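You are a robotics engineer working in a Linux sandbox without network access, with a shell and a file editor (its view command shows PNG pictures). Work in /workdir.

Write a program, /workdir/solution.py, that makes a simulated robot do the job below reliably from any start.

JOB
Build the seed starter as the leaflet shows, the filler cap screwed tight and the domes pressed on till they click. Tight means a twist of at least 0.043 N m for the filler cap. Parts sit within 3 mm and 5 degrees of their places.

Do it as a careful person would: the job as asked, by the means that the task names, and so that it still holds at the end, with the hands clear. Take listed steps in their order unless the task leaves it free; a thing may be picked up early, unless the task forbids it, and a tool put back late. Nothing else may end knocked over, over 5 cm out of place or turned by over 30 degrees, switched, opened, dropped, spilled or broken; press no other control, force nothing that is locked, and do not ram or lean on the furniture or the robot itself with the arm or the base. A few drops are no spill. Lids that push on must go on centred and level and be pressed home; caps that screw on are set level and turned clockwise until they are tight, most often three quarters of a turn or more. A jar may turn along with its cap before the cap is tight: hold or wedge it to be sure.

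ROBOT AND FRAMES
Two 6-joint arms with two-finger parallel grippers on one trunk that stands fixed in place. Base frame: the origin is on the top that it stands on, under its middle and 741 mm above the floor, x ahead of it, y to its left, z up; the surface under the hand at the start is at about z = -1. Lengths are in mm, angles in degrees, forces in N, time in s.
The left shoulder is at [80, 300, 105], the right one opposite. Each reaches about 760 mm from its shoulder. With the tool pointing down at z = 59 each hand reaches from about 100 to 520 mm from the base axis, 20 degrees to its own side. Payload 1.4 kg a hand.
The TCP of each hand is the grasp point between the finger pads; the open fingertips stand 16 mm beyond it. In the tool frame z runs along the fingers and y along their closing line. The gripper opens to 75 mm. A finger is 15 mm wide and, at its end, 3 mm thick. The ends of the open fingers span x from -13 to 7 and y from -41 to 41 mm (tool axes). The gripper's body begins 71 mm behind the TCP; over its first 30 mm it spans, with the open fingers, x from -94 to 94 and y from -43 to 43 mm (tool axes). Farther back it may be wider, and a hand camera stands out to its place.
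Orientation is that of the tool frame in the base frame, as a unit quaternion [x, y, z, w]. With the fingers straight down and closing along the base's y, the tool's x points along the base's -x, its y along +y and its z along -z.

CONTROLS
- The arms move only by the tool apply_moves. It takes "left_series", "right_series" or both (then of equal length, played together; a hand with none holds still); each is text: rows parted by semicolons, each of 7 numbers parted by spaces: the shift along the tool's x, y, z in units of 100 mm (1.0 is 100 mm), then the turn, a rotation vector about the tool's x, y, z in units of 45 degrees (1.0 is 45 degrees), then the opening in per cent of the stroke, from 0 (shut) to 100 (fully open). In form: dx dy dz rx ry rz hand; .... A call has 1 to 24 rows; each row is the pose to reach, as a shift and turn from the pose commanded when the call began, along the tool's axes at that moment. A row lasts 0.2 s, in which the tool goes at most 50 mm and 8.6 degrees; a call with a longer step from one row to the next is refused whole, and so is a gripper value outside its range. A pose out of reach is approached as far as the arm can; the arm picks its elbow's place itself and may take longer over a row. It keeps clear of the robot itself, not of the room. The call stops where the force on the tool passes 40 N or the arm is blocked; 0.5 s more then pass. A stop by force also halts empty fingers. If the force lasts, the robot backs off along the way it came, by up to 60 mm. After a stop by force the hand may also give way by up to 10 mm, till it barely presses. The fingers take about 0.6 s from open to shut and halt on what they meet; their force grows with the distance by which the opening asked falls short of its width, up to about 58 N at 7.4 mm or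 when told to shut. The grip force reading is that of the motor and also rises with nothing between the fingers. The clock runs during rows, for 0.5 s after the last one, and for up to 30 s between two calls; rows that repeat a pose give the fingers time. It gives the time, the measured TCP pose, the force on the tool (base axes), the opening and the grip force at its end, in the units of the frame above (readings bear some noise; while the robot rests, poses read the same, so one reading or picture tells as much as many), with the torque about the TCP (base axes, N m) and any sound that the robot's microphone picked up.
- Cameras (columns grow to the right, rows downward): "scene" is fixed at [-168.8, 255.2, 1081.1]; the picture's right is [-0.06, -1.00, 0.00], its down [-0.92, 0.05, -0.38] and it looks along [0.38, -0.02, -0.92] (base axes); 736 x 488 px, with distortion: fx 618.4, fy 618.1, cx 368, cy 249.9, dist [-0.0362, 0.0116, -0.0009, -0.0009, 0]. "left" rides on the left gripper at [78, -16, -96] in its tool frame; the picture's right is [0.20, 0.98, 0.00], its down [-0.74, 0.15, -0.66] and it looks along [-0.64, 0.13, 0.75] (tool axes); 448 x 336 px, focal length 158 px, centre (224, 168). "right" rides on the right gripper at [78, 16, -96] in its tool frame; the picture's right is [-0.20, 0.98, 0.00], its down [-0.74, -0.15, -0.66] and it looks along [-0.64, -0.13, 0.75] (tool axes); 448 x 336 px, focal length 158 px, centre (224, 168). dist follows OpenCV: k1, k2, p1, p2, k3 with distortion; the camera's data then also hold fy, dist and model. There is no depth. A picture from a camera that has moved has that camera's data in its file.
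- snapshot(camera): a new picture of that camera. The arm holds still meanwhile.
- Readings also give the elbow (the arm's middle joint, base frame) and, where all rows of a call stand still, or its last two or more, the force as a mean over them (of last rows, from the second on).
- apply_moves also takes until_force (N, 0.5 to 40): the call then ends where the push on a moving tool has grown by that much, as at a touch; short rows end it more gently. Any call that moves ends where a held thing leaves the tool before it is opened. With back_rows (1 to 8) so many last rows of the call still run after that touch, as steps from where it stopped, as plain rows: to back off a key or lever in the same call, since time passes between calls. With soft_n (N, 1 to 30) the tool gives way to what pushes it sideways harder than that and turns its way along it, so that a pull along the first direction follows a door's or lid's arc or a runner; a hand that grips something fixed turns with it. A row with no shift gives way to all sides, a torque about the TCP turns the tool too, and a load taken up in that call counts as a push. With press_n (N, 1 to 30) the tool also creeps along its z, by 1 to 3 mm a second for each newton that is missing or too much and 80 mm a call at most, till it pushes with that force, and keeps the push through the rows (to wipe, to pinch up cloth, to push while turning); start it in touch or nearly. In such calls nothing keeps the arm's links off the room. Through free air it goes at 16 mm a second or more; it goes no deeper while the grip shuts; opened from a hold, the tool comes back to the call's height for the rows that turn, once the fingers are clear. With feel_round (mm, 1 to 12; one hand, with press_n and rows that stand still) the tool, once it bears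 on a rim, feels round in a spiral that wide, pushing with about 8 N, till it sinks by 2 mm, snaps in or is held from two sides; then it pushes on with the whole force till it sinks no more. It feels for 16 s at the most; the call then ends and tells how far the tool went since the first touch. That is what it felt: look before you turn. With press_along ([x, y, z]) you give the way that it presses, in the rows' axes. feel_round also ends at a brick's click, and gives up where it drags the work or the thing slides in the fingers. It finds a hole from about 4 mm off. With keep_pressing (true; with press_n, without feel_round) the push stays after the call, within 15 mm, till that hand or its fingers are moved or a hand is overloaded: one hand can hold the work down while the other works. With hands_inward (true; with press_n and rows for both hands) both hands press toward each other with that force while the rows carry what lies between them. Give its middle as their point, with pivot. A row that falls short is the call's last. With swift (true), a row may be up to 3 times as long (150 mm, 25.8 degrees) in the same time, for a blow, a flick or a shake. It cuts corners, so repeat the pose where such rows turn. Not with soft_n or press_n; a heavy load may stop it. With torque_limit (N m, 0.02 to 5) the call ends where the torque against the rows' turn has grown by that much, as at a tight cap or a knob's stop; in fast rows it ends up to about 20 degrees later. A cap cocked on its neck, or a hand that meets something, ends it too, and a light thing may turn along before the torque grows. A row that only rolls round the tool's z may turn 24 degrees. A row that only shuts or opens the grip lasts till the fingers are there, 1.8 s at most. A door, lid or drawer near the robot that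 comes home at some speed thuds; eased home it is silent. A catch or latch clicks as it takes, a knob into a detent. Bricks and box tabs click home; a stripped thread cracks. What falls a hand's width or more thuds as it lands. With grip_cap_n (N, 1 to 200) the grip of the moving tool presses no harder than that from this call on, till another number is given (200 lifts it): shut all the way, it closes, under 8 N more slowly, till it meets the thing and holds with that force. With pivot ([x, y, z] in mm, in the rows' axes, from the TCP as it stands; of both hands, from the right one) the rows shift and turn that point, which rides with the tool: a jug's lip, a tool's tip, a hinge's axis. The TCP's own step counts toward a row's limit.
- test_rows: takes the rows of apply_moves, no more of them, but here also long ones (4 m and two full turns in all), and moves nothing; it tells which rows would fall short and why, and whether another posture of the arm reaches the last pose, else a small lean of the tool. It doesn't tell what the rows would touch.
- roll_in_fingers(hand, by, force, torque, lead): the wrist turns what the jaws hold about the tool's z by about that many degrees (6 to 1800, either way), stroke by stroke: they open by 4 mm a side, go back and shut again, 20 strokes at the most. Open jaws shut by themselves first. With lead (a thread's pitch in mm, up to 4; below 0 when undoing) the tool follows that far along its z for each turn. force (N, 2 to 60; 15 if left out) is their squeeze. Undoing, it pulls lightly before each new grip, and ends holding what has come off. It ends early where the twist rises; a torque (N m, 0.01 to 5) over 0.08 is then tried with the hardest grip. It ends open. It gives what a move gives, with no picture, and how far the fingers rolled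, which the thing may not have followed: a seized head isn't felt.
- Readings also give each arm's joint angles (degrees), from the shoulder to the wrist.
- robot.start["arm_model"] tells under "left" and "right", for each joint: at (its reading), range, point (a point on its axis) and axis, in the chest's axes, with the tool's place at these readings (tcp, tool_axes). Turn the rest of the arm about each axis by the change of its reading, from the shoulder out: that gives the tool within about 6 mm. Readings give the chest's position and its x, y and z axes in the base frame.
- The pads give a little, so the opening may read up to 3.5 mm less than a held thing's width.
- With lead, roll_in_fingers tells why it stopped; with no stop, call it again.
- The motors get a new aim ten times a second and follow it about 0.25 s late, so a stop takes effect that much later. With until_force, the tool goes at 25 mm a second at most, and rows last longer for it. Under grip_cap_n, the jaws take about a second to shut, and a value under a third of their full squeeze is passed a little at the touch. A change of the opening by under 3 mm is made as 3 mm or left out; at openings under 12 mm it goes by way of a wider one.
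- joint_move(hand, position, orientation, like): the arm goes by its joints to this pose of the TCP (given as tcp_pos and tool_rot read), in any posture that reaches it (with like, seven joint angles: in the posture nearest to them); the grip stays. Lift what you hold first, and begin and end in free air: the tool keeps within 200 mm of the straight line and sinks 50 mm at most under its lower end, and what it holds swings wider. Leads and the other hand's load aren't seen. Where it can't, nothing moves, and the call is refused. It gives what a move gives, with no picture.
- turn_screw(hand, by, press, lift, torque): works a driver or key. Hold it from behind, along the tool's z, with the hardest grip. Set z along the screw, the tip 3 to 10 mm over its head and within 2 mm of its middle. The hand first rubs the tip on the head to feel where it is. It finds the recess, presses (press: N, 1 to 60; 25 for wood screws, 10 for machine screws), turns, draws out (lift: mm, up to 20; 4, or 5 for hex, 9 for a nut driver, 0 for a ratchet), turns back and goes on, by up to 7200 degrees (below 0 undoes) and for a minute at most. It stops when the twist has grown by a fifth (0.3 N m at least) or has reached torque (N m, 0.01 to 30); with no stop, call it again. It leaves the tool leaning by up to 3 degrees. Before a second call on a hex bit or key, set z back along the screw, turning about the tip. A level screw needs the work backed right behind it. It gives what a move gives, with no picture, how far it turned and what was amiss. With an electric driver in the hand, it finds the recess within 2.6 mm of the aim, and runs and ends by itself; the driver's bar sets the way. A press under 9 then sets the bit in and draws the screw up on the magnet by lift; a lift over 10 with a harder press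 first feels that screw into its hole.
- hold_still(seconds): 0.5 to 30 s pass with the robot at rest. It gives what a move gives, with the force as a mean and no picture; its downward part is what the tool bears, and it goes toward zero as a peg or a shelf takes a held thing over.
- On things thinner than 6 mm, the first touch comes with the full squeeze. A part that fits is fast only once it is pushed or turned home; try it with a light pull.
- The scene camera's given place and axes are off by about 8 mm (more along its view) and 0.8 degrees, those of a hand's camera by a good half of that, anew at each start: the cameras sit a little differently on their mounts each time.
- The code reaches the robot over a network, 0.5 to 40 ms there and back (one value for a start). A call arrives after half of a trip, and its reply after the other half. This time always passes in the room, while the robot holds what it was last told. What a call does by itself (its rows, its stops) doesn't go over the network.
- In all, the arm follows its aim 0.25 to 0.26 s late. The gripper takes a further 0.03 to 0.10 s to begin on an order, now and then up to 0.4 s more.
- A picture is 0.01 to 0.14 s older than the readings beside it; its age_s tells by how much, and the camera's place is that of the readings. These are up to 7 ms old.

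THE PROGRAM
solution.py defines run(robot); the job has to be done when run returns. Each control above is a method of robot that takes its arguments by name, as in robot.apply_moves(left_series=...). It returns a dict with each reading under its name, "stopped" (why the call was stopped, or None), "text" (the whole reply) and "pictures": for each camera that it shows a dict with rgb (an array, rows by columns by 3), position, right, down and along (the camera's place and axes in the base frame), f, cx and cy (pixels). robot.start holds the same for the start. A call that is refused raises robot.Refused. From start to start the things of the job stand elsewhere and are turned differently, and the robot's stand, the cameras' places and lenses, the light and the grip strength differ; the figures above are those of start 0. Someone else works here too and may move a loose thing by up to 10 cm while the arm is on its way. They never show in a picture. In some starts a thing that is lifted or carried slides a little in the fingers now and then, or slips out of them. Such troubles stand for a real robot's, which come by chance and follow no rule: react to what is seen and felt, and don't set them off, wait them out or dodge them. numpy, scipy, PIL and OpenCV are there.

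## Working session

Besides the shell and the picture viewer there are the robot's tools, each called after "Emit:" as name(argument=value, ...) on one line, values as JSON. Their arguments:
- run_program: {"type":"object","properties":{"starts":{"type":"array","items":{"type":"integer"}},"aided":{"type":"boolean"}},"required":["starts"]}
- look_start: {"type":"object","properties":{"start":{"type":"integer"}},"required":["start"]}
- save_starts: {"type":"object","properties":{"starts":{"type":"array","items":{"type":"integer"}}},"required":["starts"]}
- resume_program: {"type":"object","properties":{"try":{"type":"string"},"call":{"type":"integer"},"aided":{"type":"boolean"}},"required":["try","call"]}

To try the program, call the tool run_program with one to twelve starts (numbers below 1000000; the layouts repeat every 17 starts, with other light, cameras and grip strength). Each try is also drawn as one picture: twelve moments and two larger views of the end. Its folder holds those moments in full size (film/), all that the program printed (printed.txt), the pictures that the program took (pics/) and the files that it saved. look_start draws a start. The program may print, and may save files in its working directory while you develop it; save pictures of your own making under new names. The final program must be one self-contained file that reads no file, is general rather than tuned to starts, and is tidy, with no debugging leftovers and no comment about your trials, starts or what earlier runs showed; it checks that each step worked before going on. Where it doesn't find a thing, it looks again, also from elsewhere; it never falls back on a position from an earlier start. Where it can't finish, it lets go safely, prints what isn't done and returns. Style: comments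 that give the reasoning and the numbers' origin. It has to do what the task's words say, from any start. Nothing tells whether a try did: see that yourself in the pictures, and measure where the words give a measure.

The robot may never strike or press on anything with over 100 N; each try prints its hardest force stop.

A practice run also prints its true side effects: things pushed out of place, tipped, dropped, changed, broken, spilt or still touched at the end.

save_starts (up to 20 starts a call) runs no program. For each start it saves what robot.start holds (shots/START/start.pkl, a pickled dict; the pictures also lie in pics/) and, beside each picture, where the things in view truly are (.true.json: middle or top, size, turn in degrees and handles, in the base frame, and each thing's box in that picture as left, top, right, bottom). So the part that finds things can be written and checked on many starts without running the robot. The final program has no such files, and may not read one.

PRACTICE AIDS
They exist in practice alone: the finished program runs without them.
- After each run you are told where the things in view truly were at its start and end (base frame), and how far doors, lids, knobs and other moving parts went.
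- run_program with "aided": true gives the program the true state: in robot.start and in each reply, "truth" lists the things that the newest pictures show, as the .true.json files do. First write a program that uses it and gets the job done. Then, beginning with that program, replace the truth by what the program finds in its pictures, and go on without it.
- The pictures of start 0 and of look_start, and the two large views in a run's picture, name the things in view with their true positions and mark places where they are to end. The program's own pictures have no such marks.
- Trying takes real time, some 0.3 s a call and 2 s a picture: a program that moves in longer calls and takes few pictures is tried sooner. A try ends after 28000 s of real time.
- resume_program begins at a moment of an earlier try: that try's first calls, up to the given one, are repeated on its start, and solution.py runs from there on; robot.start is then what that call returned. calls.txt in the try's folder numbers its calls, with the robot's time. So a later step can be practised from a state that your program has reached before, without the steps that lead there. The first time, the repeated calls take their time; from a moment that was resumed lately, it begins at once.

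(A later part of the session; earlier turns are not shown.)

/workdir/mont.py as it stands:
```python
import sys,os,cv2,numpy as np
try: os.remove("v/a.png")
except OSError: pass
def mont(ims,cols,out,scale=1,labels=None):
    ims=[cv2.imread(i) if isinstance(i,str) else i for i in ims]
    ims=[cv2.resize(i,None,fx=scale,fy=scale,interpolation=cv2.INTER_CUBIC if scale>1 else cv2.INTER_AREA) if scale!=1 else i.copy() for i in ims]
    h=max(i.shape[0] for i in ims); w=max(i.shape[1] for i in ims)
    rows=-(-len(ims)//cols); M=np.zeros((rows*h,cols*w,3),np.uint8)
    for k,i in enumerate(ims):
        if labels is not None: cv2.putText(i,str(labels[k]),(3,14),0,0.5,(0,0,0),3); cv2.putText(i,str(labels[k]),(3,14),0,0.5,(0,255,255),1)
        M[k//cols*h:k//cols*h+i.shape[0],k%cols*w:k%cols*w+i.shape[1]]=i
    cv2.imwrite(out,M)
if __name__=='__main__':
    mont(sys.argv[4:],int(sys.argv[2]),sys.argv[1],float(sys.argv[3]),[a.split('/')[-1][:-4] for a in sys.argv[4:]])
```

Emit:
run_program(starts=[87,88,89,90,91,92,93,94,95,96])

```text
start 87: the program ran to its end; ended at 782 s after 438 calls; force stops 0; side effects: none; picture: runs/056_start87/film.png
truly, at the start (base frame, mm): mini pump middle [179.0, 608.0, 35.0], turned -86.0 degrees; pod deck middle [205.0, 419.0, 19.0], turned -86.0 degrees; yellow pod basket middle [207.0, 234.0, 32.0], turned -86.0 degrees; peat pellet middle [302.0, 241.0, 32.0], turned -86.0 degrees; peat pellet middle [307.0, 175.0, 32.0], turned -86.0 degrees; orange pod basket middle [217.0, 102.0, 32.0], turned -86.0 degrees; peat pellet middle [312.0, 109.0, 32.0], turned -86.0 degrees; lamp mast middle [379.0, 623.0, 103.0], turned -86.0 degrees; lamp head middle [272.0, 708.0, 17.0], turned -176.0 degrees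; filler cap middle [269.0, 615.0, 10.0], turned -86.0 degrees; pod dome middle [397.0, 248.0, 18.0], turned -86.0 degrees; pod dome middle [401.0, 182.0, 18.0], turned -86.0 degrees; pod dome middle [406.0, 116.0, 18.0], turned -86.0 degrees; planter tank middle [360.0, 431.0, 40.0], turned -86.0 degrees; potting board middle [293.0, 426.0, 19.0], turned -86.0 degrees; seed starter leaflet middle [562.0, 446.0, 126.0], turned -86.0 degrees
truly, at the end (base frame, mm): pod deck middle [348.0, 429.0, 87.0], turned -86.0 degrees; yellow pod basket middle [341.0, 517.0, 70.0], turned -68.0 degrees; peat pellet middle [342.0, 516.0, 76.0], turned -39.0 degrees; purple pod basket middle [345.0, 454.0, 70.0], turned 49.0 degrees; peat pellet middle [344.0, 453.0, 76.0], turned -24.0 degrees; orange pod basket middle [350.0, 393.0, 70.0], turned 32.0 degrees; peat pellet middle [351.0, 393.0, 76.0], turned -35.0 degrees; lamp mast middle [413.0, 435.0, 133.0], turned -86.0 degrees; lamp head middle [373.0, 432.0, 221.0], turned -86.0 degrees; filler cap middle [355.0, 334.0, 98.0], turned 51.0 degrees; pod dome middle [341.0, 517.0, 107.0], turned 86.0 degrees; pod dome middle [345.0, 454.0, 107.0], turned 34.0 degrees; pod dome middle [350.0, 393.0, 107.0], turned 4.0 degrees; linen napkin middle [353.0, -92.0, 10.0], its own corners [[373.0, -76.0, -6.0], [397.0, -173.0, -3.0], [417.0, -166.0, 15.0], [356.0, 41.0, -6.0]], 28% lying open; guest tray leaflet middle [602.0, -103.0, 126.0], turned -86.0 degrees; planter tank middle [360.0, 431.0, 40.0], turned -86.0 degrees
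The seed starter is built.

start 88: the program ran to its end; ended at 820 s after 470 calls; force stops 0; side effects: none; picture: runs/056_start88/film.png
truly, at the start (base frame, mm): mini pump middle [167.0, 602.0, 30.0], turned -83.0 degrees; pod deck middle [200.0, 425.0, 15.0], turned -83.0 degrees; yellow pod basket middle [210.0, 249.0, 28.0], turned -83.0 degrees; peat pellet middle [300.0, 260.0, 27.0], turned -83.0 degrees; purple pod basket middle [218.0, 187.0, 28.0], turned -83.0 degrees; peat pellet middle [307.0, 198.0, 27.0], turned -83.0 degrees; orange pod basket middle [225.0, 125.0, 28.0], turned -83.0 degrees; peat pellet middle [315.0, 136.0, 27.0], turned -83.0 degrees; lamp head middle [251.0, 702.0, 13.0], turned -173.0 degrees; filler cap middle [252.0, 613.0, 7.0], turned -83.0 degrees; pod dome middle [389.0, 271.0, 14.0], turned -83.0 degrees; pod dome middle [397.0, 209.0, 14.0], turned -83.0 degrees; pod dome middle [404.0, 147.0, 14.0], turned -83.0 degrees; planter tank middle [346.0, 443.0, 35.0], turned -83.0 degrees; potting board middle [283.0, 435.0, 15.0], turned -83.0 degrees; seed starter leaflet middle [557.0, 442.0, 124.0], turned -83.0 degrees
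truly, at the end (base frame, mm): pod deck middle [335.0, 441.0, 79.0], turned -83.0 degrees; yellow pod basket middle [326.0, 523.0, 64.0], turned 22.0 degrees; peat pellet middle [325.0, 523.0, 69.0], turned -42.0 degrees; purple pod basket middle [332.0, 466.0, 64.0], turned 36.0 degrees; peat pellet middle [331.0, 465.0, 69.0], turned -18.0 degrees; orange pod basket middle [338.0, 407.0, 64.0], turned 38.0 degrees; peat pellet middle [339.0, 406.0, 69.0], turned -21.0 degrees; lamp mast middle [397.0, 449.0, 123.0], turned -83.0 degrees; lamp head middle [359.0, 444.0, 207.0], turned -83.0 degrees; filler cap middle [346.0, 351.0, 90.0], turned -57.0 degrees; pod dome middle [326.0, 523.0, 99.0], turned 8.0 degrees; pod dome middle [332.0, 466.0, 99.0], turned 67.0 degrees; pod dome middle [338.0, 407.0, 99.0], turned -85.0 degrees; linen napkin middle [367.0, -80.0, 8.0], its own corners [[387.0, -63.0, -8.0], [415.0, -158.0, -6.0], [435.0, -150.0, 12.0], [364.0, 54.0, -8.0]], 28% lying open; guest tray leaflet middle [616.0, -79.0, 124.0], turned -83.0 degrees; planter tank middle [346.0, 443.0, 35.0], turned -83.0 degrees
The seed starter is built.

start 89: the program ran to its end; ended at 798 s after 453 calls; force stops 0; side effects: none; picture: runs/056_start89/film.png
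truly, at the start (base frame, mm): mini pump middle [256.0, 523.0, 35.0], turned -96.0 degrees; pod deck middle [247.0, 333.0, 19.0], turned -96.0 degrees; yellow pod basket middle [215.0, 152.0, 33.0], turned -96.0 degrees; peat pellet middle [309.0, 142.0, 32.0], turned -96.0 degrees; peat pellet middle [302.0, 76.0, 32.0], turned -96.0 degrees; orange pod basket middle [201.0, 21.0, 33.0], turned -96.0 degrees; peat pellet middle [295.0, 11.0, 32.0], turned -96.0 degrees; lamp mast middle [453.0, 501.0, 103.0], turned -96.0 degrees; lamp head middle [365.0, 604.0, 17.0], turned 174.0 degrees; filler cap middle [345.0, 513.0, 11.0], turned -96.0 degrees; pod dome middle [403.0, 131.0, 19.0], turned -96.0 degrees; pod dome middle [396.0, 66.0, 19.0], turned -96.0 degrees; pod dome middle [389.0, 1.0, 19.0], turned -96.0 degrees; planter tank middle [400.0, 317.0, 41.0], turned -96.0 degrees; potting board middle [334.0, 324.0, 20.0], turned -96.0 degrees; guest tray leaflet middle [541.0, -252.0, 127.0], turned -96.0 degrees
truly, at the end (base frame, mm): pod deck middle [388.0, 318.0, 87.0], turned -97.0 degrees; yellow pod basket middle [399.0, 403.0, 71.0], turned -22.0 degrees; peat pellet middle [399.0, 404.0, 76.0], turned -36.0 degrees; purple pod basket middle [391.0, 344.0, 71.0], turned 23.0 degrees; peat pellet middle [390.0, 343.0, 76.0], turned -48.0 degrees; orange pod basket middle [383.0, 283.0, 71.0], turned 9.0 degrees; peat pellet middle [383.0, 282.0, 76.0], turned -54.0 degrees; lamp mast middle [453.0, 311.0, 133.0], turned -96.0 degrees; lamp head middle [413.0, 315.0, 221.0], turned -96.0 degrees; filler cap middle [377.0, 224.0, 99.0], turned 0.0 degrees; pod dome middle [399.0, 403.0, 108.0], turned 37.0 degrees; pod dome middle [391.0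, 344.0, 108.0], turned 22.0 degrees; pod dome middle [383.0, 283.0, 108.0], turned -93.0 degrees; guest tray leaflet middle [541.0, -252.0, 127.0], turned -96.0 degrees; linen napkin middle [298.0, -196.0, 11.0], its own corners [[321.0, -185.0, -5.0], [327.0, -283.0, -3.0], [348.0, -280.0, 15.0], [325.0, -66.0, -5.0]], 28% lying open; planter tank middle [400.0, 317.0, 41.0], turned -96.0 degrees
The seed starter is built.

start 90: the program ran to its end; ended at 796 s after 452 calls; force stops 0; side effects: none; picture: runs/056_start90/film.png
truly, at the start (base frame, mm): mini pump middle [147.0, 551.0, 38.0], turned -85.0 degrees; pod deck middle [173.0, 371.0, 23.0], turned -85.0 degrees; yellow pod basket middle [177.0, 194.0, 36.0], turned -85.0 degrees; peat pellet middle [267.0, 202.0, 35.0], turned -85.0 degrees; purple pod basket middle [182.0, 131.0, 36.0], turned -85.0 degrees; peat pellet middle [273.0, 139.0, 35.0], turned -85.0 degrees; orange pod basket middle [188.0, 69.0, 36.0], turned -85.0 degrees; peat pellet middle [278.0, 76.0, 35.0], turned -85.0 degrees; lamp head middle [234.0, 648.0, 21.0], turned -175.0 degrees; pod dome middle [358.0, 209.0, 22.0], turned -85.0 degrees; pod dome middle [363.0, 147.0, 22.0], turned -85.0 degrees; pod dome middle [368.0, 84.0, 22.0], turned -85.0 degrees; planter tank middle [321.0, 384.0, 43.0], turned -85.0 degrees; seed starter leaflet middle [521.0, 427.0, 132.0], turned -85.0 degrees; potting board middle [257.0, 378.0, 23.0], turned -85.0 degrees; linen napkin middle [322.0, -139.0, 16.0], its own corners [[342.0, -123.0, 0.0], [367.0, -219.0, 2.0], [388.0, -212.0, 20.0], [324.0, -6.0, 0.0]], 28% lying open
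truly, at the end (base frame, mm): pod deck middle [309.0, 382.0, 88.0], turned -86.0 degrees; yellow pod basket middle [302.0, 465.0, 72.0], turned 49.0 degrees; peat pellet middle [302.0, 465.0, 77.0], turned -27.0 degrees; purple pod basket middle [306.0, 407.0, 72.0], turned 28.0 degrees; peat pellet middle [305.0, 407.0, 77.0], turned -22.0 degrees; orange pod basket middle [311.0, 348.0, 72.0], turned 37.0 degrees; peat pellet middle [311.0, 347.0, 77.0], turned -39.0 degrees; lamp mast middle [372.0, 388.0, 132.0], turned -86.0 degrees; lamp head middle [334.0, 384.0, 216.0], turned -86.0 degrees; filler cap middle [316.0, 292.0, 99.0], turned 107.0 degrees; pod dome middle [302.0, 465.0, 108.0], turned 35.0 degrees; pod dome middle [306.0, 407.0, 108.0], turned 65.0 degrees; pod dome middle [311.0, 348.0, 108.0], turned -85.0 degrees; linen napkin middle [322.0, -139.0, 16.0], its own corners [[342.0, -123.0, 0.0], [367.0, -219.0, 2.0], [388.0, -212.0, 20.0], [324.0, -6.0, 0.0]], 28% lying open; guest tray leaflet middle [571.0, -147.0, 132.0], turned -85.0 degrees; planter tank middle [321.0, 384.0, 43.0], turned -86.0 degrees
The seed starter is built.

start 91: the program ran to its end; ended at 748 s after 420 calls; force stops 0; side effects: none; picture: runs/056_start91/film.png
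truly, at the start (base frame, mm): pod deck middle [215.0, 346.0, 17.0], turned -91.0 degrees; yellow pod basket middle [201.0, 173.0, 30.0], turned -91.0 degrees; peat pellet middle [290.0, 172.0, 29.0], turned -91.0 degrees; purple pod basket middle [200.0, 111.0, 30.0], turned -91.0 degrees; peat pellet middle [289.0, 110.0, 29.0], turned -91.0 degrees; orange pod basket middle [199.0, 50.0, 30.0], turned -91.0 degrees; peat pellet middle [288.0, 48.0, 29.0], turned -91.0 degrees; lamp mast middle [394.0, 521.0, 96.0], turned -91.0 degrees; lamp head middle [302.0, 610.0, 15.0], turned 179.0 degrees; filler cap middle [291.0, 523.0, 9.0], turned -91.0 degrees; pod dome middle [379.0, 170.0, 17.0], turned -91.0 degrees; pod dome middle [378.0, 108.0, 17.0], turned -91.0 degrees; pod dome middle [377.0, 47.0, 17.0], turned -91.0 degrees; planter tank middle [360.0, 344.0, 37.0], turned -91.0 degrees; potting board middle [298.0, 345.0, 18.0], turned -91.0 degrees; guest tray leaflet middle [558.0, -209.0, 126.0], turned -91.0 degrees
truly, at the end (base frame, mm): pod deck middle [349.0, 344.0, 81.0], turned -91.0 degrees; yellow pod basket middle [351.0, 426.0, 65.0], turned 2.0 degrees; peat pellet middle [352.0, 427.0, 70.0], turned -28.0 degrees; purple pod basket middle [350.0, 368.0, 65.0], turned 29.0 degrees; peat pellet middle [349.0, 368.0, 70.0], turned -45.0 degrees; orange pod basket middle [348.0, 310.0, 65.0], turned 29.0 degrees; peat pellet middle [348.0, 310.0, 70.0], turned -45.0 degrees; lamp mast middle [410.0, 343.0, 124.0], turned -91.0 degrees; lamp head middle [373.0, 343.0, 206.0], turned -91.0 degrees; filler cap middle [347.0, 255.0, 92.0], turned 37.0 degrees; pod dome middle [351.0, 426.0, 100.0], turned -1.0 degrees; pod dome middle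 [350.0, 368.0, 100.0], turned 58.0 degrees; pod dome middle [348.0, 310.0, 100.0], turned -106.0 degrees; guest tray leaflet middle [558.0, -209.0, 126.0], turned -91.0 degrees; linen napkin middle [311.0, -177.0, 10.0], its own corners [[332.0, -163.0, -6.0], [348.0, -261.0, -3.0], [368.0, -255.0, 15.0], [325.0, -44.0, -6.0]], 28% lying open; planter tank middle [360.0, 344.0, 37.0], turned -91.0 degrees
The seed starter is built.

start 92: the program ran to its end; ended at 848 s after 463 calls; force stops 0; side effects: none; picture: runs/056_start92/film.png
truly, at the start (base frame, mm): mini pump middle [173.0, 574.0, 40.0], turned -89.0 degrees; pod deck middle [189.0, 385.0, 24.0], turned -89.0 degrees; yellow pod basket middle [181.0, 201.0, 38.0], turned -89.0 degrees; peat pellet middle [275.0, 203.0, 37.0], turned -89.0 degrees; purple pod basket middle [182.0, 136.0, 38.0], turned -89.0 degrees; peat pellet middle [277.0, 138.0, 37.0], turned -89.0 degrees; orange pod basket middle [184.0, 70.0, 38.0], turned -89.0 degrees; peat pellet middle [278.0, 72.0, 37.0], turned -89.0 degrees; lamp mast middle [372.0, 578.0, 108.0], turned -89.0 degrees; lamp head middle [271.0, 669.0, 22.0], turned -179.0 degrees; filler cap middle [263.0, 576.0, 16.0], turned -89.0 degrees; pod dome middle [370.0, 205.0, 24.0], turned -89.0 degrees; pod dome middle [371.0, 140.0, 24.0], turned -89.0 degrees; pod dome middle [373.0, 74.0, 24.0], turned -89.0 degrees; planter tank middle [343.0, 389.0, 46.0], turned -89.0 degrees; potting board middle [277.0, 387.0, 25.0], turned -89.0 degrees
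truly, at the end (base frame, mm): pod deck middle [331.0, 388.0, 92.0], turned -89.0 degrees; yellow pod basket middle [329.0, 475.0, 75.0], turned 31.0 degrees; peat pellet middle [328.0, 474.0, 81.0], turned -28.0 degrees; purple pod basket middle [330.0, 413.0, 75.0], turned 31.0 degrees; peat pellet middle [330.0, 412.0, 81.0], turned -29.0 degrees; orange pod basket middle [331.0, 353.0, 75.0], turned 30.0 degrees; peat pellet middle [331.0, 354.0, 81.0], turned -25.0 degrees; lamp mast middle [397.0, 390.0, 138.0], turned -89.0 degrees; lamp head middle [356.0, 389.0, 225.0], turned -89.0 degrees; filler cap middle [333.0, 294.0, 103.0], turned -12.0 degrees; pod dome middle [329.0, 475.0, 112.0], turned 63.0 degrees; pod dome middle [330.0, 413.0, 112.0], turned -61.0 degrees; pod dome middle [331.0, 353.0, 112.0], turned 15.0 degrees; guest tray leaflet middle [557.0, -157.0, 132.0], turned -89.0 degrees; linen napkin middle [308.0, -133.0, 16.0], its own corners [[330.0, -119.0, 0.0], [349.0, -216.0, 2.0], [369.0, -210.0, 20.0], [318.0, 0.0, 0.0]], 28% lying open; planter tank middle [343.0, 389.0, 46.0], turned -89.0 degrees
mast: the mast does not come to rest at its depth
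The seed starter is built.

start 93: the program ran to its end; ended at 825 s after 473 calls; force stops 0; side effects: none; picture: runs/056_start93/film.png
truly, at the start (base frame, mm): mini pump middle [210.0, 519.0, 35.0], turned -94.0 degrees; pod deck middle [207.0, 332.0, 19.0], turned -94.0 degrees; yellow pod basket middle [181.0, 152.0, 32.0], turned -94.0 degrees; peat pellet middle [274.0, 144.0, 32.0], turned -94.0 degrees; purple pod basket middle [176.0, 87.0, 32.0], turned -94.0 degrees; peat pellet middle [269.0, 80.0, 32.0], turned -94.0 degrees; orange pod basket middle [171.0, 22.0, 32.0], turned -94.0 degrees; peat pellet middle [264.0, 15.0, 32.0], turned -94.0 degrees; lamp mast middle [405.0, 503.0, 102.0], turned -94.0 degrees; lamp head middle [315.0, 602.0, 17.0], turned 176.0 degrees; filler cap middle [298.0, 512.0, 11.0], turned -94.0 degrees; pod dome middle [367.0, 137.0, 19.0], turned -94.0 degrees; pod dome middle [362.0, 73.0, 19.0], turned -94.0 degrees; pod dome middle [357.0, 8.0, 19.0], turned -94.0 degrees; planter tank middle [358.0, 320.0, 40.0], turned -94.0 degrees; guest tray leaflet middle [520.0, -245.0, 127.0], turned -94.0 degrees
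truly, at the end (base frame, mm): pod deck middle [347.0, 320.0, 86.0], turned -95.0 degrees; yellow pod basket middle [353.0, 408.0, 70.0], turned -20.0 degrees; peat pellet middle [353.0, 407.0, 75.0], turned -34.0 degrees; purple pod basket middle [349.0, 346.0, 70.0], turned 26.0 degrees; peat pellet middle [348.0, 346.0, 75.0], turned -32.0 degrees; lamp mast middle [411.0, 316.0, 131.0], turned -94.0 degrees; lamp head middle [371.0, 319.0, 218.0], turned -94.0 degrees; filler cap middle [339.0, 227.0, 97.0], turned -66.0 degrees; pod dome middle [353.0, 408.0, 106.0], turned 38.0 degrees; pod dome middle [349.0, 346.0, 106.0], turned 56.0 degrees; pod dome middle [344.0, 285.0, 106.0], turned -6.0 degrees; guest tray leaflet middle [520.0, -245.0, 127.0], turned -94.0 degrees; linen napkin middle [273.0, -196.0, 11.0], its own corners [[296.0, -184.0, -5.0], [305.0, -282.0, -3.0], [326.0, -278.0, 15.0], [296.0, -65.0, -5.0]], 28% lying open; planter tank middle [358.0, 320.0, 40.0], turned -94.0 degrees; potting board middle [293.0, 325.0, 20.0], turned -94.0 degrees; seed starter leaflet middle [563.0, 300.0, 127.0], turned -93.0 degrees
The seed starter is built.

start 94: the program ran to its end; ended at 792 s after 441 calls; force stops 0; side effects: none; picture: runs/056_start94/film.png
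truly, at the start (base frame, mm): mini pump middle [192.0, 511.0, 35.0], turned -89.0 degrees; pod deck middle [205.0, 334.0, 20.0], turned -89.0 degrees; yellow pod basket middle [196.0, 162.0, 33.0], turned -89.0 degrees; peat pellet middle [285.0, 163.0, 33.0], turned -89.0 degrees; purple pod basket middle [197.0, 100.0, 33.0], turned -89.0 degrees; peat pellet middle [286.0, 101.0, 33.0], turned -89.0 degrees; orange pod basket middle [198.0, 39.0, 33.0], turned -89.0 degrees; peat pellet middle [287.0, 40.0, 33.0], turned -89.0 degrees; lamp mast middle [378.0, 513.0, 99.0], turned -89.0 degrees; lamp head middle [284.0, 599.0, 19.0], turned -179.0 degrees; filler cap middle [275.0, 512.0, 12.0], turned -89.0 degrees; pod dome middle [373.0, 164.0, 20.0], turned -89.0 degrees; pod dome middle [374.0, 103.0, 20.0], turned -89.0 degrees; pod dome middle [375.0, 41.0, 20.0], turned -89.0 degrees; planter tank middle [349.0, 336.0, 40.0], turned -89.0 degrees; seed starter leaflet middle [547.0, 344.0, 130.0], turned -88.0 degrees
truly, at the end (base frame, mm): pod deck middle [338.0, 336.0, 84.0], turned -89.0 degrees; yellow pod basket middle [336.0, 417.0, 68.0], turned 16.0 degrees; peat pellet middle [335.0, 416.0, 74.0], turned -29.0 degrees; purple pod basket middle [337.0, 360.0, 68.0], turned 31.0 degrees; peat pellet middle [337.0, 359.0, 74.0], turned -25.0 degrees; orange pod basket middle [338.0, 302.0, 68.0], turned 31.0 degrees; peat pellet middle [337.0, 301.0, 74.0], turned -49.0 degrees; lamp mast middle [399.0, 337.0, 127.0], turned -89.0 degrees; lamp head middle [362.0, 336.0, 209.0], turned -89.0 degrees; filler cap middle [339.0, 247.0, 95.0], turned 28.0 degrees; pod dome middle [336.0, 417.0, 103.0], turned 0.0 degrees; pod dome middle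 [337.0, 360.0, 103.0], turned -60.0 degrees; pod dome middle [338.0, 302.0, 103.0], turned -87.0 degrees; linen napkin middle [315.0, -186.0, 14.0], its own corners [[337.0, -171.0, -2.0], [355.0, -268.0, 0.0], [376.0, -263.0, 18.0], [326.0, -53.0, -2.0]], 28% lying open; guest tray leaflet middle [563.0, -211.0, 130.0], turned -89.0 degrees; planter tank middle [349.0, 336.0, 40.0], turned -89.0 degrees
The seed starter is built.

start 95: the program ran to its end; ended at 777 s after 431 calls; force stops 0; side effects: none; picture: runs/056_start95/film.png
truly, at the start (base frame, mm): mini pump middle [188.0, 510.0, 31.0], turned -90.0 degrees; pod deck middle [198.0, 333.0, 16.0], turned -90.0 degrees; yellow pod basket middle [186.0, 161.0, 28.0], turned -90.0 degrees; peat pellet middle [275.0, 160.0, 28.0], turned -90.0 degrees; purple pod basket middle [186.0, 99.0, 28.0], turned -90.0 degrees; peat pellet middle [275.0, 99.0, 28.0], turned -90.0 degrees; orange pod basket middle [186.0, 38.0, 28.0], turned -90.0 degrees; peat pellet middle [274.0, 37.0, 28.0], turned -90.0 degrees; lamp mast middle [375.0, 510.0, 94.0], turned -90.0 degrees; lamp head middle [282.0, 597.0, 14.0], turned 180.0 degrees; filler cap middle [272.0, 510.0, 8.0], turned -90.0 degrees; pod dome middle [364.0, 160.0, 15.0], turned -90.0 degrees; pod dome middle [363.0, 98.0, 15.0], turned -90.0 degrees; pod dome middle [363.0, 37.0, 15.0], turned -90.0 degrees; planter tank middle [343.0, 333.0, 36.0], turned -90.0 degrees; seed starter leaflet middle [546.0, 336.0, 125.0], turned -90.0 degrees
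truly, at the end (base frame, mm): pod deck middle [331.0, 333.0, 79.0], turned -90.0 degrees; yellow pod basket middle [332.0, 414.0, 64.0], turned -1.0 degrees; peat pellet middle [331.0, 414.0, 69.0], turned -30.0 degrees; purple pod basket middle [331.0, 356.0, 64.0], turned 35.0 degrees; peat pellet middle [332.0, 357.0, 69.0], turned -29.0 degrees; orange pod basket middle [331.0, 299.0, 64.0], turned 37.0 degrees; peat pellet middle [330.0, 298.0, 69.0], turned -45.0 degrees; lamp mast middle [393.0, 332.0, 122.0], turned -90.0 degrees; lamp head middle [355.0, 332.0, 204.0], turned -90.0 degrees; filler cap middle [331.0, 244.0, 90.0], turned -36.0 degrees; pod dome middle [332.0, 414.0, 98.0], turned 2.0 degrees; pod dome middle [331.0, 356.0, 98.0], turned -59.0 degrees; pod dome middle [331.0, 299.0, 98.0], turned -89.0 degrees; guest tray leaflet middle [546.0, -219.0, 125.0], turned -90.0 degrees; linen napkin middle [299.0, -189.0, 9.0], its own corners [[321.0, -174.0, -7.0], [337.0, -272.0, -5.0], [358.0, -267.0, 13.0], [312.0, -56.0, -7.0]], 28% lying open; planter tank middle [343.0, 332.0, 36.0], turned -90.0 degrees
The seed starter is built.

start 96: the program ran to its end; ended at 940 s after 514 calls; force stops 0; side effects: none; picture: runs/056_start96/film.png
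truly, at the start (base frame, mm): mini pump middle [166.0, 590.0, 35.0], turned -84.0 degrees; pod deck middle [198.0, 406.0, 19.0], turned -84.0 degrees; yellow pod basket middle [206.0, 225.0, 32.0], turned -84.0 degrees; peat pellet middle [298.0, 235.0, 32.0], turned -84.0 degrees; peat pellet middle [305.0, 171.0, 32.0], turned -84.0 degrees; orange pod basket middle [220.0, 97.0, 32.0], turned -84.0 degrees; peat pellet middle [312.0, 107.0, 32.0], turned -84.0 degrees; lamp mast middle [361.0, 611.0, 101.0], turned -84.0 degrees; lamp head middle [254.0, 691.0, 17.0], turned -174.0 degrees; filler cap middle [254.0, 599.0, 11.0], turned -84.0 degrees; pod dome middle [391.0, 245.0, 19.0], turned -84.0 degrees; pod dome middle [397.0, 181.0, 19.0], turned -84.0 degrees; pod dome middle [404.0, 116.0, 19.0], turned -84.0 degrees; planter tank middle [348.0, 422.0, 40.0], turned -84.0 degrees; potting board middle [284.0, 415.0, 20.0], turned -84.0 degrees; linen napkin middle [360.0, -101.0, 11.0], its own corners [[380.0, -84.0, -5.0], [407.0, -179.0, -2.0], [427.0, -172.0, 16.0], [359.0, 33.0, -5.0]], 28% lying open
truly, at the end (base frame, mm): pod deck middle [337.0, 421.0, 86.0], turned -84.0 degrees; yellow pod basket middle [328.0, 506.0, 70.0], turned -99.0 degrees; peat pellet middle [329.0, 507.0, 75.0], turned -22.0 degrees; purple pod basket middle [334.0, 446.0, 70.0], turned 36.0 degrees; peat pellet middle [333.0, 446.0, 75.0], turned -38.0 degrees; orange pod basket middle [339.0, 387.0, 70.0], turned 21.0 degrees; peat pellet middle [341.0, 387.0, 75.0], turned -12.0 degrees; lamp mast middle [401.0, 428.0, 131.0], turned -84.0 degrees; lamp head middle [362.0, 424.0, 217.0], turned -84.0 degrees; filler cap middle [347.0, 329.0, 97.0], turned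 -56.0 degrees; pod dome middle [328.0, 506.0, 106.0], turned 88.0 degrees; pod dome middle [334.0, 446.0, 106.0], turned 69.0 degrees; pod dome middle [339.0, 387.0, 106.0], turned -98.0 degrees; linen napkin middle [360.0, -101.0, 11.0], its own corners [[380.0, -84.0, -5.0], [407.0, -179.0, -2.0], [427.0, -172.0, 16.0], [359.0, 33.0, -5.0]], 28% lying open; guest tray leaflet middle [610.0, -103.0, 127.0], turned -84.0 degrees; planter tank middle [349.0, 422.0, 40.0], turned -84.0 degrees
pump: it has slipped from the fingers
lamp: it has slipped from the fingers
The seed starter is built.
```

```bash
cd /workdir && cmp solution.py src_v56/final.txt && echo same && ls && cat pv.py && ls -d tries/* 2>/dev/null | tail -15
```

```text
same
V2.pkl
__pycache__
cal.py
chk.py
cl.py
cp.sh
dev.py
dry.py
dry2.py
dryall.sh
ed.py
ep.py
eps
ev.py
ex
final.sh
fing.py
jumps.py
kerr.py
kin.py
layouts.npy
lg.py
mask2.npy
mk.sh
model.pkl
mont.py
mv.py
n.sh
ov.py
pics
plan_views.py
plot.py
pv.py
rel.py
rp.py
rs.py
rs2.py
runs
seated.py
shots
shp.py
sk.py
sk2.py
sk3.py
solution.py
src
src_v35
src_v38
src_v39
src_v40
src_v42
src_v44
src_v46
src_v52
src_v56
st.py
start0
stuck
stuck.py
t.py
t10.py
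t2.py
t3.py
t4.py
t5.py
t6.py
t7.py
t8.py
t9.py
t9b.py
tr.py
v
views2.pkl
vote.py
wide.py
zm.py
"""pv.py RUNDIR a-b ... [-z s] [-k cols]: raw hand pictures by snapshot index, turned upright"""
import sys,cv2,glob,numpy as np
from mont import mont
a=sys.argv[1:]
def opt(k,d):
    if k in a: i=a.index(k); v=a[i+1]; del a[i:i+2]; return v
    return d
z=float(opt('-z',1)); k=int(opt('-k',3))
F=sorted(glob.glob(f'runs/{a[0]}/pics/*_left.png'),key=lambda f:int(f.split('/')[-1].split('_')[0]))
ns=[]
for n in a[1:]: ns+=list(range(int(n.split('-')[0]),int(n.split('-')[-1])+1))
ims=[np.ascontiguousarray(np.clip(255*(cv2.imread(F[n])[::-1,::-1]/255.)**0.8,0,255).astype('u1')) for n in ns]
mont(ims,k,'v/a.png',z,ns)
```

```bash
cd /workdir && ls runs | tail -14 && ls runs/056_start96 && cat runs/056_start96/printed.txt && head -90 runs/056_start96/calls.txt | cut -c1-170
```

```text
053_start85
053_start86
054_start80
055_start80
056_start87
056_start88
056_start89
056_start90
056_start91
056_start92
056_start93
056_start94
056_start95
056_start96
calls.txt
film
film.png
pics
printed.txt
solution.py
pump: it has slipped from the fingers
lamp: it has slipped from the fingers
The seed starter is built.
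1 0.8 s joint_move
2 2.5 s apply_moves
3 2.5 s snapshot
4 8.0 s apply_moves
5 8.0 s snapshot
6 12.8 s apply_moves
7 12.8 s snapshot
8 17.9 s apply_moves
9 17.9 s snapshot
10 22.8 s apply_moves
11 22.8 s snapshot
12 27.4 s apply_moves
13 27.4 s snapshot
14 32.4 s apply_moves
15 32.4 s snapshot
16 35.0 s apply_moves
17 35.1 s snapshot
18 37.6 s apply_moves
19 37.6 s snapshot
20 40.1 s apply_moves
21 41.8 s apply_moves
22 43.5 s apply_moves
23 44.6 s apply_moves
24 46.5 s apply_moves
25 48.9 s apply_moves
26 48.9 s snapshot
27 51.5 s apply_moves
28 52.6 s apply_moves
29 53.3 s joint_move
30 56.0 s apply_moves
31 57.8 s apply_moves
32 57.8 s snapshot
33 65.3 s apply_moves
34 65.3 s snapshot
35 75.3 s apply_moves
36 77.4 s apply_moves
37 77.4 s snapshot
38 83.2 s apply_moves
39 84.5 s apply_moves
40 84.5 s snapshot
41 89.2 s apply_moves
42 89.2 s snapshot
43 91.7 s apply_moves
44 91.7 s snapshot
45 94.2 s apply_moves
46 96.1 s apply_moves
47 98.5 s apply_moves
48 98.5 s snapshot
49 104.2 s apply_moves
50 104.2 s snapshot
51 106.6 s apply_moves
52 106.6 s snapshot
53 108.9 s apply_moves
54 110.6 s apply_moves
55 112.3 s apply_moves
56 114.0 s apply_moves
57 115.1 s apply_moves
58 116.8 s apply_moves
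59 116.8 s snapshot
60 119.2 s apply_moves
61 119.2 s snapshot
62 121.6 s apply_moves
63 123.1 s apply_moves
64 123.1 s snapshot
65 125.3 s apply_moves
66 126.4 s apply_moves
67 128.1 s apply_moves
68 129.8 s apply_moves
69 131.5 s apply_moves
70 133.2 s apply_moves
71 134.3 s apply_moves
72 135.4 s apply_moves
73 135.4 s snapshot
74 138.3 s apply_moves
75 138.3 s snapshot
76 140.6 s apply_moves
77 141.7 s apply_moves
78 143.0 s apply_moves
79 145.8 s apply_moves
80 145.8 s snapshot
81 149.8 s apply_moves
82 149.8 s snapshot
83 155.7 s apply_moves
84 157.0 s apply_moves
85 157.0 s snapshot
86 162.1 s apply_moves
87 162.1 s snapshot
88 164.7 s apply_moves
89 164.7 s snapshot
90 167.3 s apply_moves
```

```bash
cd /workdir && grep -n "def \|^class " solution.py | head -150; cat rel.py | head -60
```

```text
30:def turn(w):
34:def rotvec(R):
38:def rx(a):
42:def ry(a):
46:def rz(a):
50:def pose(p=(0, 0, 0), R=None):
58:def inv(T):
62:def carry(T, points):
66:def nudged(T, d):
71:def offset(T, start):
76:def raised(T, mm):
80:def norm(v):
84:def unit(v):
88:def yaw_of(T):
92:def tilt_of(T):
96:def wrap(a, period=360):
105:class Solid:
113:    def __init__(self, centre, rings, mute=(), holes=()):
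129:    def _spread(length):
133:    def _ring(self, k):
148:    def _corners(self, k):
155:    def outline(self, eye):
175:    def distance(self, points):
177:        def beside(half):
189:    def first_hit(self, eye, rays):
228:def block(centre, a, b, z0, z1, **more):
232:def well(centre, a, b, wall, z0, z1, floor, **more):
325:def finger_hulls(gap):
332:def finger_outline(gap):
348:def lattice(low, high, step):
361:def hand_points(gap):
372:class Trouble(Exception):
376:class Slipped(Trouble):
385:class Arm:
393:    def __init__(self, robot):
412:    def frames(self, q):
422:    def tool(self, q):
425:    def jacobian(self, q, point=(0, 0, 0)):
430:    def solve(self, T, seed=None):
447:    def room(self, q):
451:    def gravity(self, q):
460:    def lag(self, q, way):
465:    def learn_lag(self, before, way):
475:    def read(self, reply):
488:    def retake(self, q):
500:    def series(self, aims):
506:    def send(self, aims, **options):
536:def colour_bins(rgb):
544:class View:
547:    def __init__(self, picture):
560:    def eye(self):
563:    def likeness(self, thing, blur=0):
569:    def project(self, points):
574:    def rays(self, pixels):
577:    def index(self, pixels):
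581:    def shows(self, points):
585:    def across(self, edges):
596:    def steps(self, pixels, normal, reach):
611:    def edge_maps(self):
622:    def judge(self, edges, owner, things, origin):
629:        def marks(d, blur):
642:def nearest_step(offsets, strengths, expected, width):
649:class Palette:
652:    def __init__(self, rough):
661:    def count(cells):
664:    def likeness(self, colours):
676:def spread(shift, twist, pivot=(0, 0, 0), axes=np.eye(3)):
684:class Part:
687:    def __init__(self, name, kind, palette, parent, place, slot):
702:    def seen(self):
705:    def chain(self):
710:    def in_hand(self):
725:class World:
733:    def __init__(self, arm):
761:    def scale(self):
764:    def error_terms(self, q, lead):
770:    def joint_error(self, q, lead):
773:    def joints(self):
777:    def stand(self):
781:    def tool(self):
784:    def where(self, part):
789:    def spot(self, part, point):
793:    def put(self, part, parent, place, doubt):
799:    def loosen(self, part, doubt):
802:    def shift(self, d):
811:    def layout(self):
819:    def standing(self, without=()):
822:    def gaps(self, points, parts):
834:    def aim_view(self):
844:    def hits(self, rays, layout, eye=None):
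856:    def outline(self, part, T, view):
865:    def finger_edges(self):
871:    def unhidden(self, points, layout, view):
875:    def expected_edges(self, layout):
886:    def leverage(self, part):
890:        def about(point, R=np.eye(3)):
909:    def sensitivity(self, points, slope, owner, layout):
925:    def believe(self, part, T):
936:    def snap(self):
952:    def match_colours(self, layout):
963:    def absorb(self, widths=(2.0, 1.0), trust_colours=True, hand_only=False):
1006:    def learn_colours(self, trust_colours):
1019:    def best_fit(self, judges, doubt, tries, blurs):
1025:        def score(draws, blur):
1039:    def moved_to(self, group, T):
1044:    def search(self, group, T, doubt, tries, blurs, views=()):
1064:    def close_in(self, group, T, doubt, views=()):
1076:    def find_fingers(self):
1087:    def family(self, part):
1092:    def realign(self, part, jump):
1111:    def look(self, *watched, first=False, hand_only=False):
1130:    def floor(self, point, layout):
1137:    def resting(self, part, point, R):
1142:    def stray_patches(self, part, layout):
1171:    def guesses_on(self, ray, part, layout):
1195:    def seek(self, part, likely=(), earlier=()):
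1203:        def fitted(parent, T, doubt, flat):
1239:def hand_pose(point, heading=0, tilt=0):
1245:def eased(n):
1250:class Mover:
1253:    def __init__(self, robot):
1258:    def held(self):
1261:    def solve(self, T, seed=None):
1264:    def room(self, q):
1267:    def reach(self, T, seed=None, strict=True):
1279:    def extent(self):
1286:    def clearance(self, tools, points, ignore=()):
1300:    def aim_for(self, q, way):
1304:    def follow(self, path, free=True, rest=2, **options):
1320:    def glide(self, goal, step=6.0, free=True):
1330:    def lifted(self, q, degrees, joint):
1337:    def route(self, q0, q1, margin):
1342:        def clear(angles):
1368:    def travel(self, goal, margin=22):
1383:    def settle(self, goal, point=(0, 0, 0), across=1.0, height=1.5, degrees=1.5, tries=8, short=0):
1410:    def steps_for(self, shift, point, joints):
1418:    def dip(self, mm, point):
1423:    def push(self, force, point=(0, 0, 0), slide=(0, 0, 0), rows=4):
1432:    def relax(self):
1435:    def fingers(self, opening, **options):
1485:def backed(T, mm=STANDOFF):
1489:class Handler(Mover):
1492:    def __init__(self, robot):
1498:    def spares_foot(self, T):
1502:    def comfort(self, T, opening, part, rise, nudge=0):
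1524:    def best_turn(self, part, goal, grip):
1530:    def grips(self, part, spare):
1544:    def best_grip(self, part, source, goal, spare=False):
1558:    def free_spots(self, part, turns):
1571:    def views_of(self, point):
import pickle,glob,sys,numpy as np
from dev import lib
S=lib(); np.set_printoptions(precision=1)
for d in sorted(sum([glob.glob(f'runs/{p}*') for p in sys.argv[1:]],[])):
    s,L=pickle.load(open(d+'/log.pkl','rb')); X=[x for x in L if 'poses' in x]
    o=[]
    for step,names in(('orange basket',S.BASKETS),('pellet 3',S.BASKETS),('pellet 3',['pellet 1','pellet 2','pellet 3']),('dome 3',S.BASKETS)):
        x=[x for x in X if x['focus']==step][-1]; P=x['poses']
        o+=['|']+['%.1f,%.1f'%tuple(((S.inv(P[p])@P[n]@S.pose((0,0,40)))[:2,3]-np.array(sp[:2])*x['scale'])) for n,p,sp in S.STEPS if n in names]
    print(d[-2:],*o)
```

```bash
cd /workdir && python pv.py 056_start96 8-27 -k 4 -z 0.8 && sed -n 1440,1490p solution.py
```

```text
# ---------------------------------------------------------------- taking and setting

ANY_WAY = range(-180, 180, 15)
FINGERTIP = 16.3  # mm beyond the TCP
STANDOFF = 40.0  # the hand comes and goes along its fingers, over this distance
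LIFT, HIGH_LIFT = 28, 52  # the pellets' tray is 20 mm deep, the baskets' rack and the mast's holder up to 42 mm

# The squeeze (N) for each kind of part: light for peat and thin plastic, hard for what is held far from its middle.
SQUEEZE = {"pump": 25, "deck": 45, "cap": 12, "basket": 12, "pellet": 5, "dome": 16, "mast": 50, "lamp": 50}
# The ways to take a part, best first: its width there, the spot for the
# fingertips, headings and tilts. Tall parts need a tilt, as the wrist cannot
# point straight down so high up. The deck is held by the web between two holes.
GRIPS = {
    "pump": [(12.8, (0, 0, 38), ANY_WAY, (0, 10, 20))],
    "deck": [(25.5, (x, y, 4), (heading,), (0, 8, 16)) for y, heading in ((-2.5, 0), (2.5, 180)) for x in (5, -57)],
    "cap": [(35, (0, 0, 3), ANY_WAY, (0,))],
    "basket": [(50, (0, 0, 42), ANY_WAY, (0, 10, 20))],
    "pellet": [(28.3, (0, 0, 44), ANY_WAY, (10, 20, 0, 30))],
    "dome": [(49, (0, 0, 6), ANY_WAY, (0, 10, 20))],
    "mast": [(20, (0, 0, 130), (0, 180), (28, 34))],
    "lamp": [(29, LAMP_SLEEVE + 4 * Z, (0,), (38,))],
}
# Grips that serve to turn a part round, to get it out of a corner or to stand it up; here the fingers aim
# at the spot. The hand's tilts before and after share the quarter turn, which keeps it off the board in both.
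ANY_TILT = range(-174, 180, 8)
FROM_TOP = [tilt for tilt in ANY_TILT if abs(tilt) <= 110]
FROM_BOTTOM = [tilt for tilt in ANY_TILT if abs(tilt) >= 70]
SPARE_GRIPS = {
    "pump": [(12.8, (0, 0, 48), ANY_WAY, FROM_TOP),
             (34.6, (0, 0, 15), (0, 180), FROM_BOTTOM), (29, (0, 0, 15), (-90, 90), FROM_BOTTOM)],
    "deck": [(26, (NECK_X, 0, 22), ANY_WAY, (0, 15, -15))],
    "cap": [(35, (0, 0, z), ANY_WAY, ANY_TILT) for z in (11, 5)],
    "basket": [(50, (0, 0, 44), ANY_WAY, ANY_TILT), (33, (0, 0, 18), ANY_WAY, FROM_BOTTOM)],
    "pellet": [(width, (0, 0, z), ANY_WAY, ANY_TILT) for width, z in ((28.3, 44), (28.3, 52), (26, 14))],
    "dome": [(49, (0, 0, z), ANY_WAY, ANY_TILT) for z in (14, 7)],
    "mast": [(20, (0, 0, 146), (0, 180), FROM_TOP), (12, (0, 0, 146), (-90, 90), FROM_TOP)],
    "lamp": [(38.6, (x, -29.6, 11), (-90, 90), (0, 12)) for x in (-32, 32)]
            + [(29, LAMP_SLEEVE + 16 * Z, (0, 180), (-20, 0, 20))],
}
# The tool's pose in the part's axes, the part's width there, by how much the fingers
# open wider than that, and how far off the part's middle they come down.
Grip = namedtuple("Grip", "tool width slack aside", defaults=(14, 0))
MOST_COMFORT = 21


def backed(T, mm=STANDOFF):
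    return T @ pose(-mm * Z)


class Handler(Mover):
    """Finds parts, chooses grips, takes parts and sets them down."""
```

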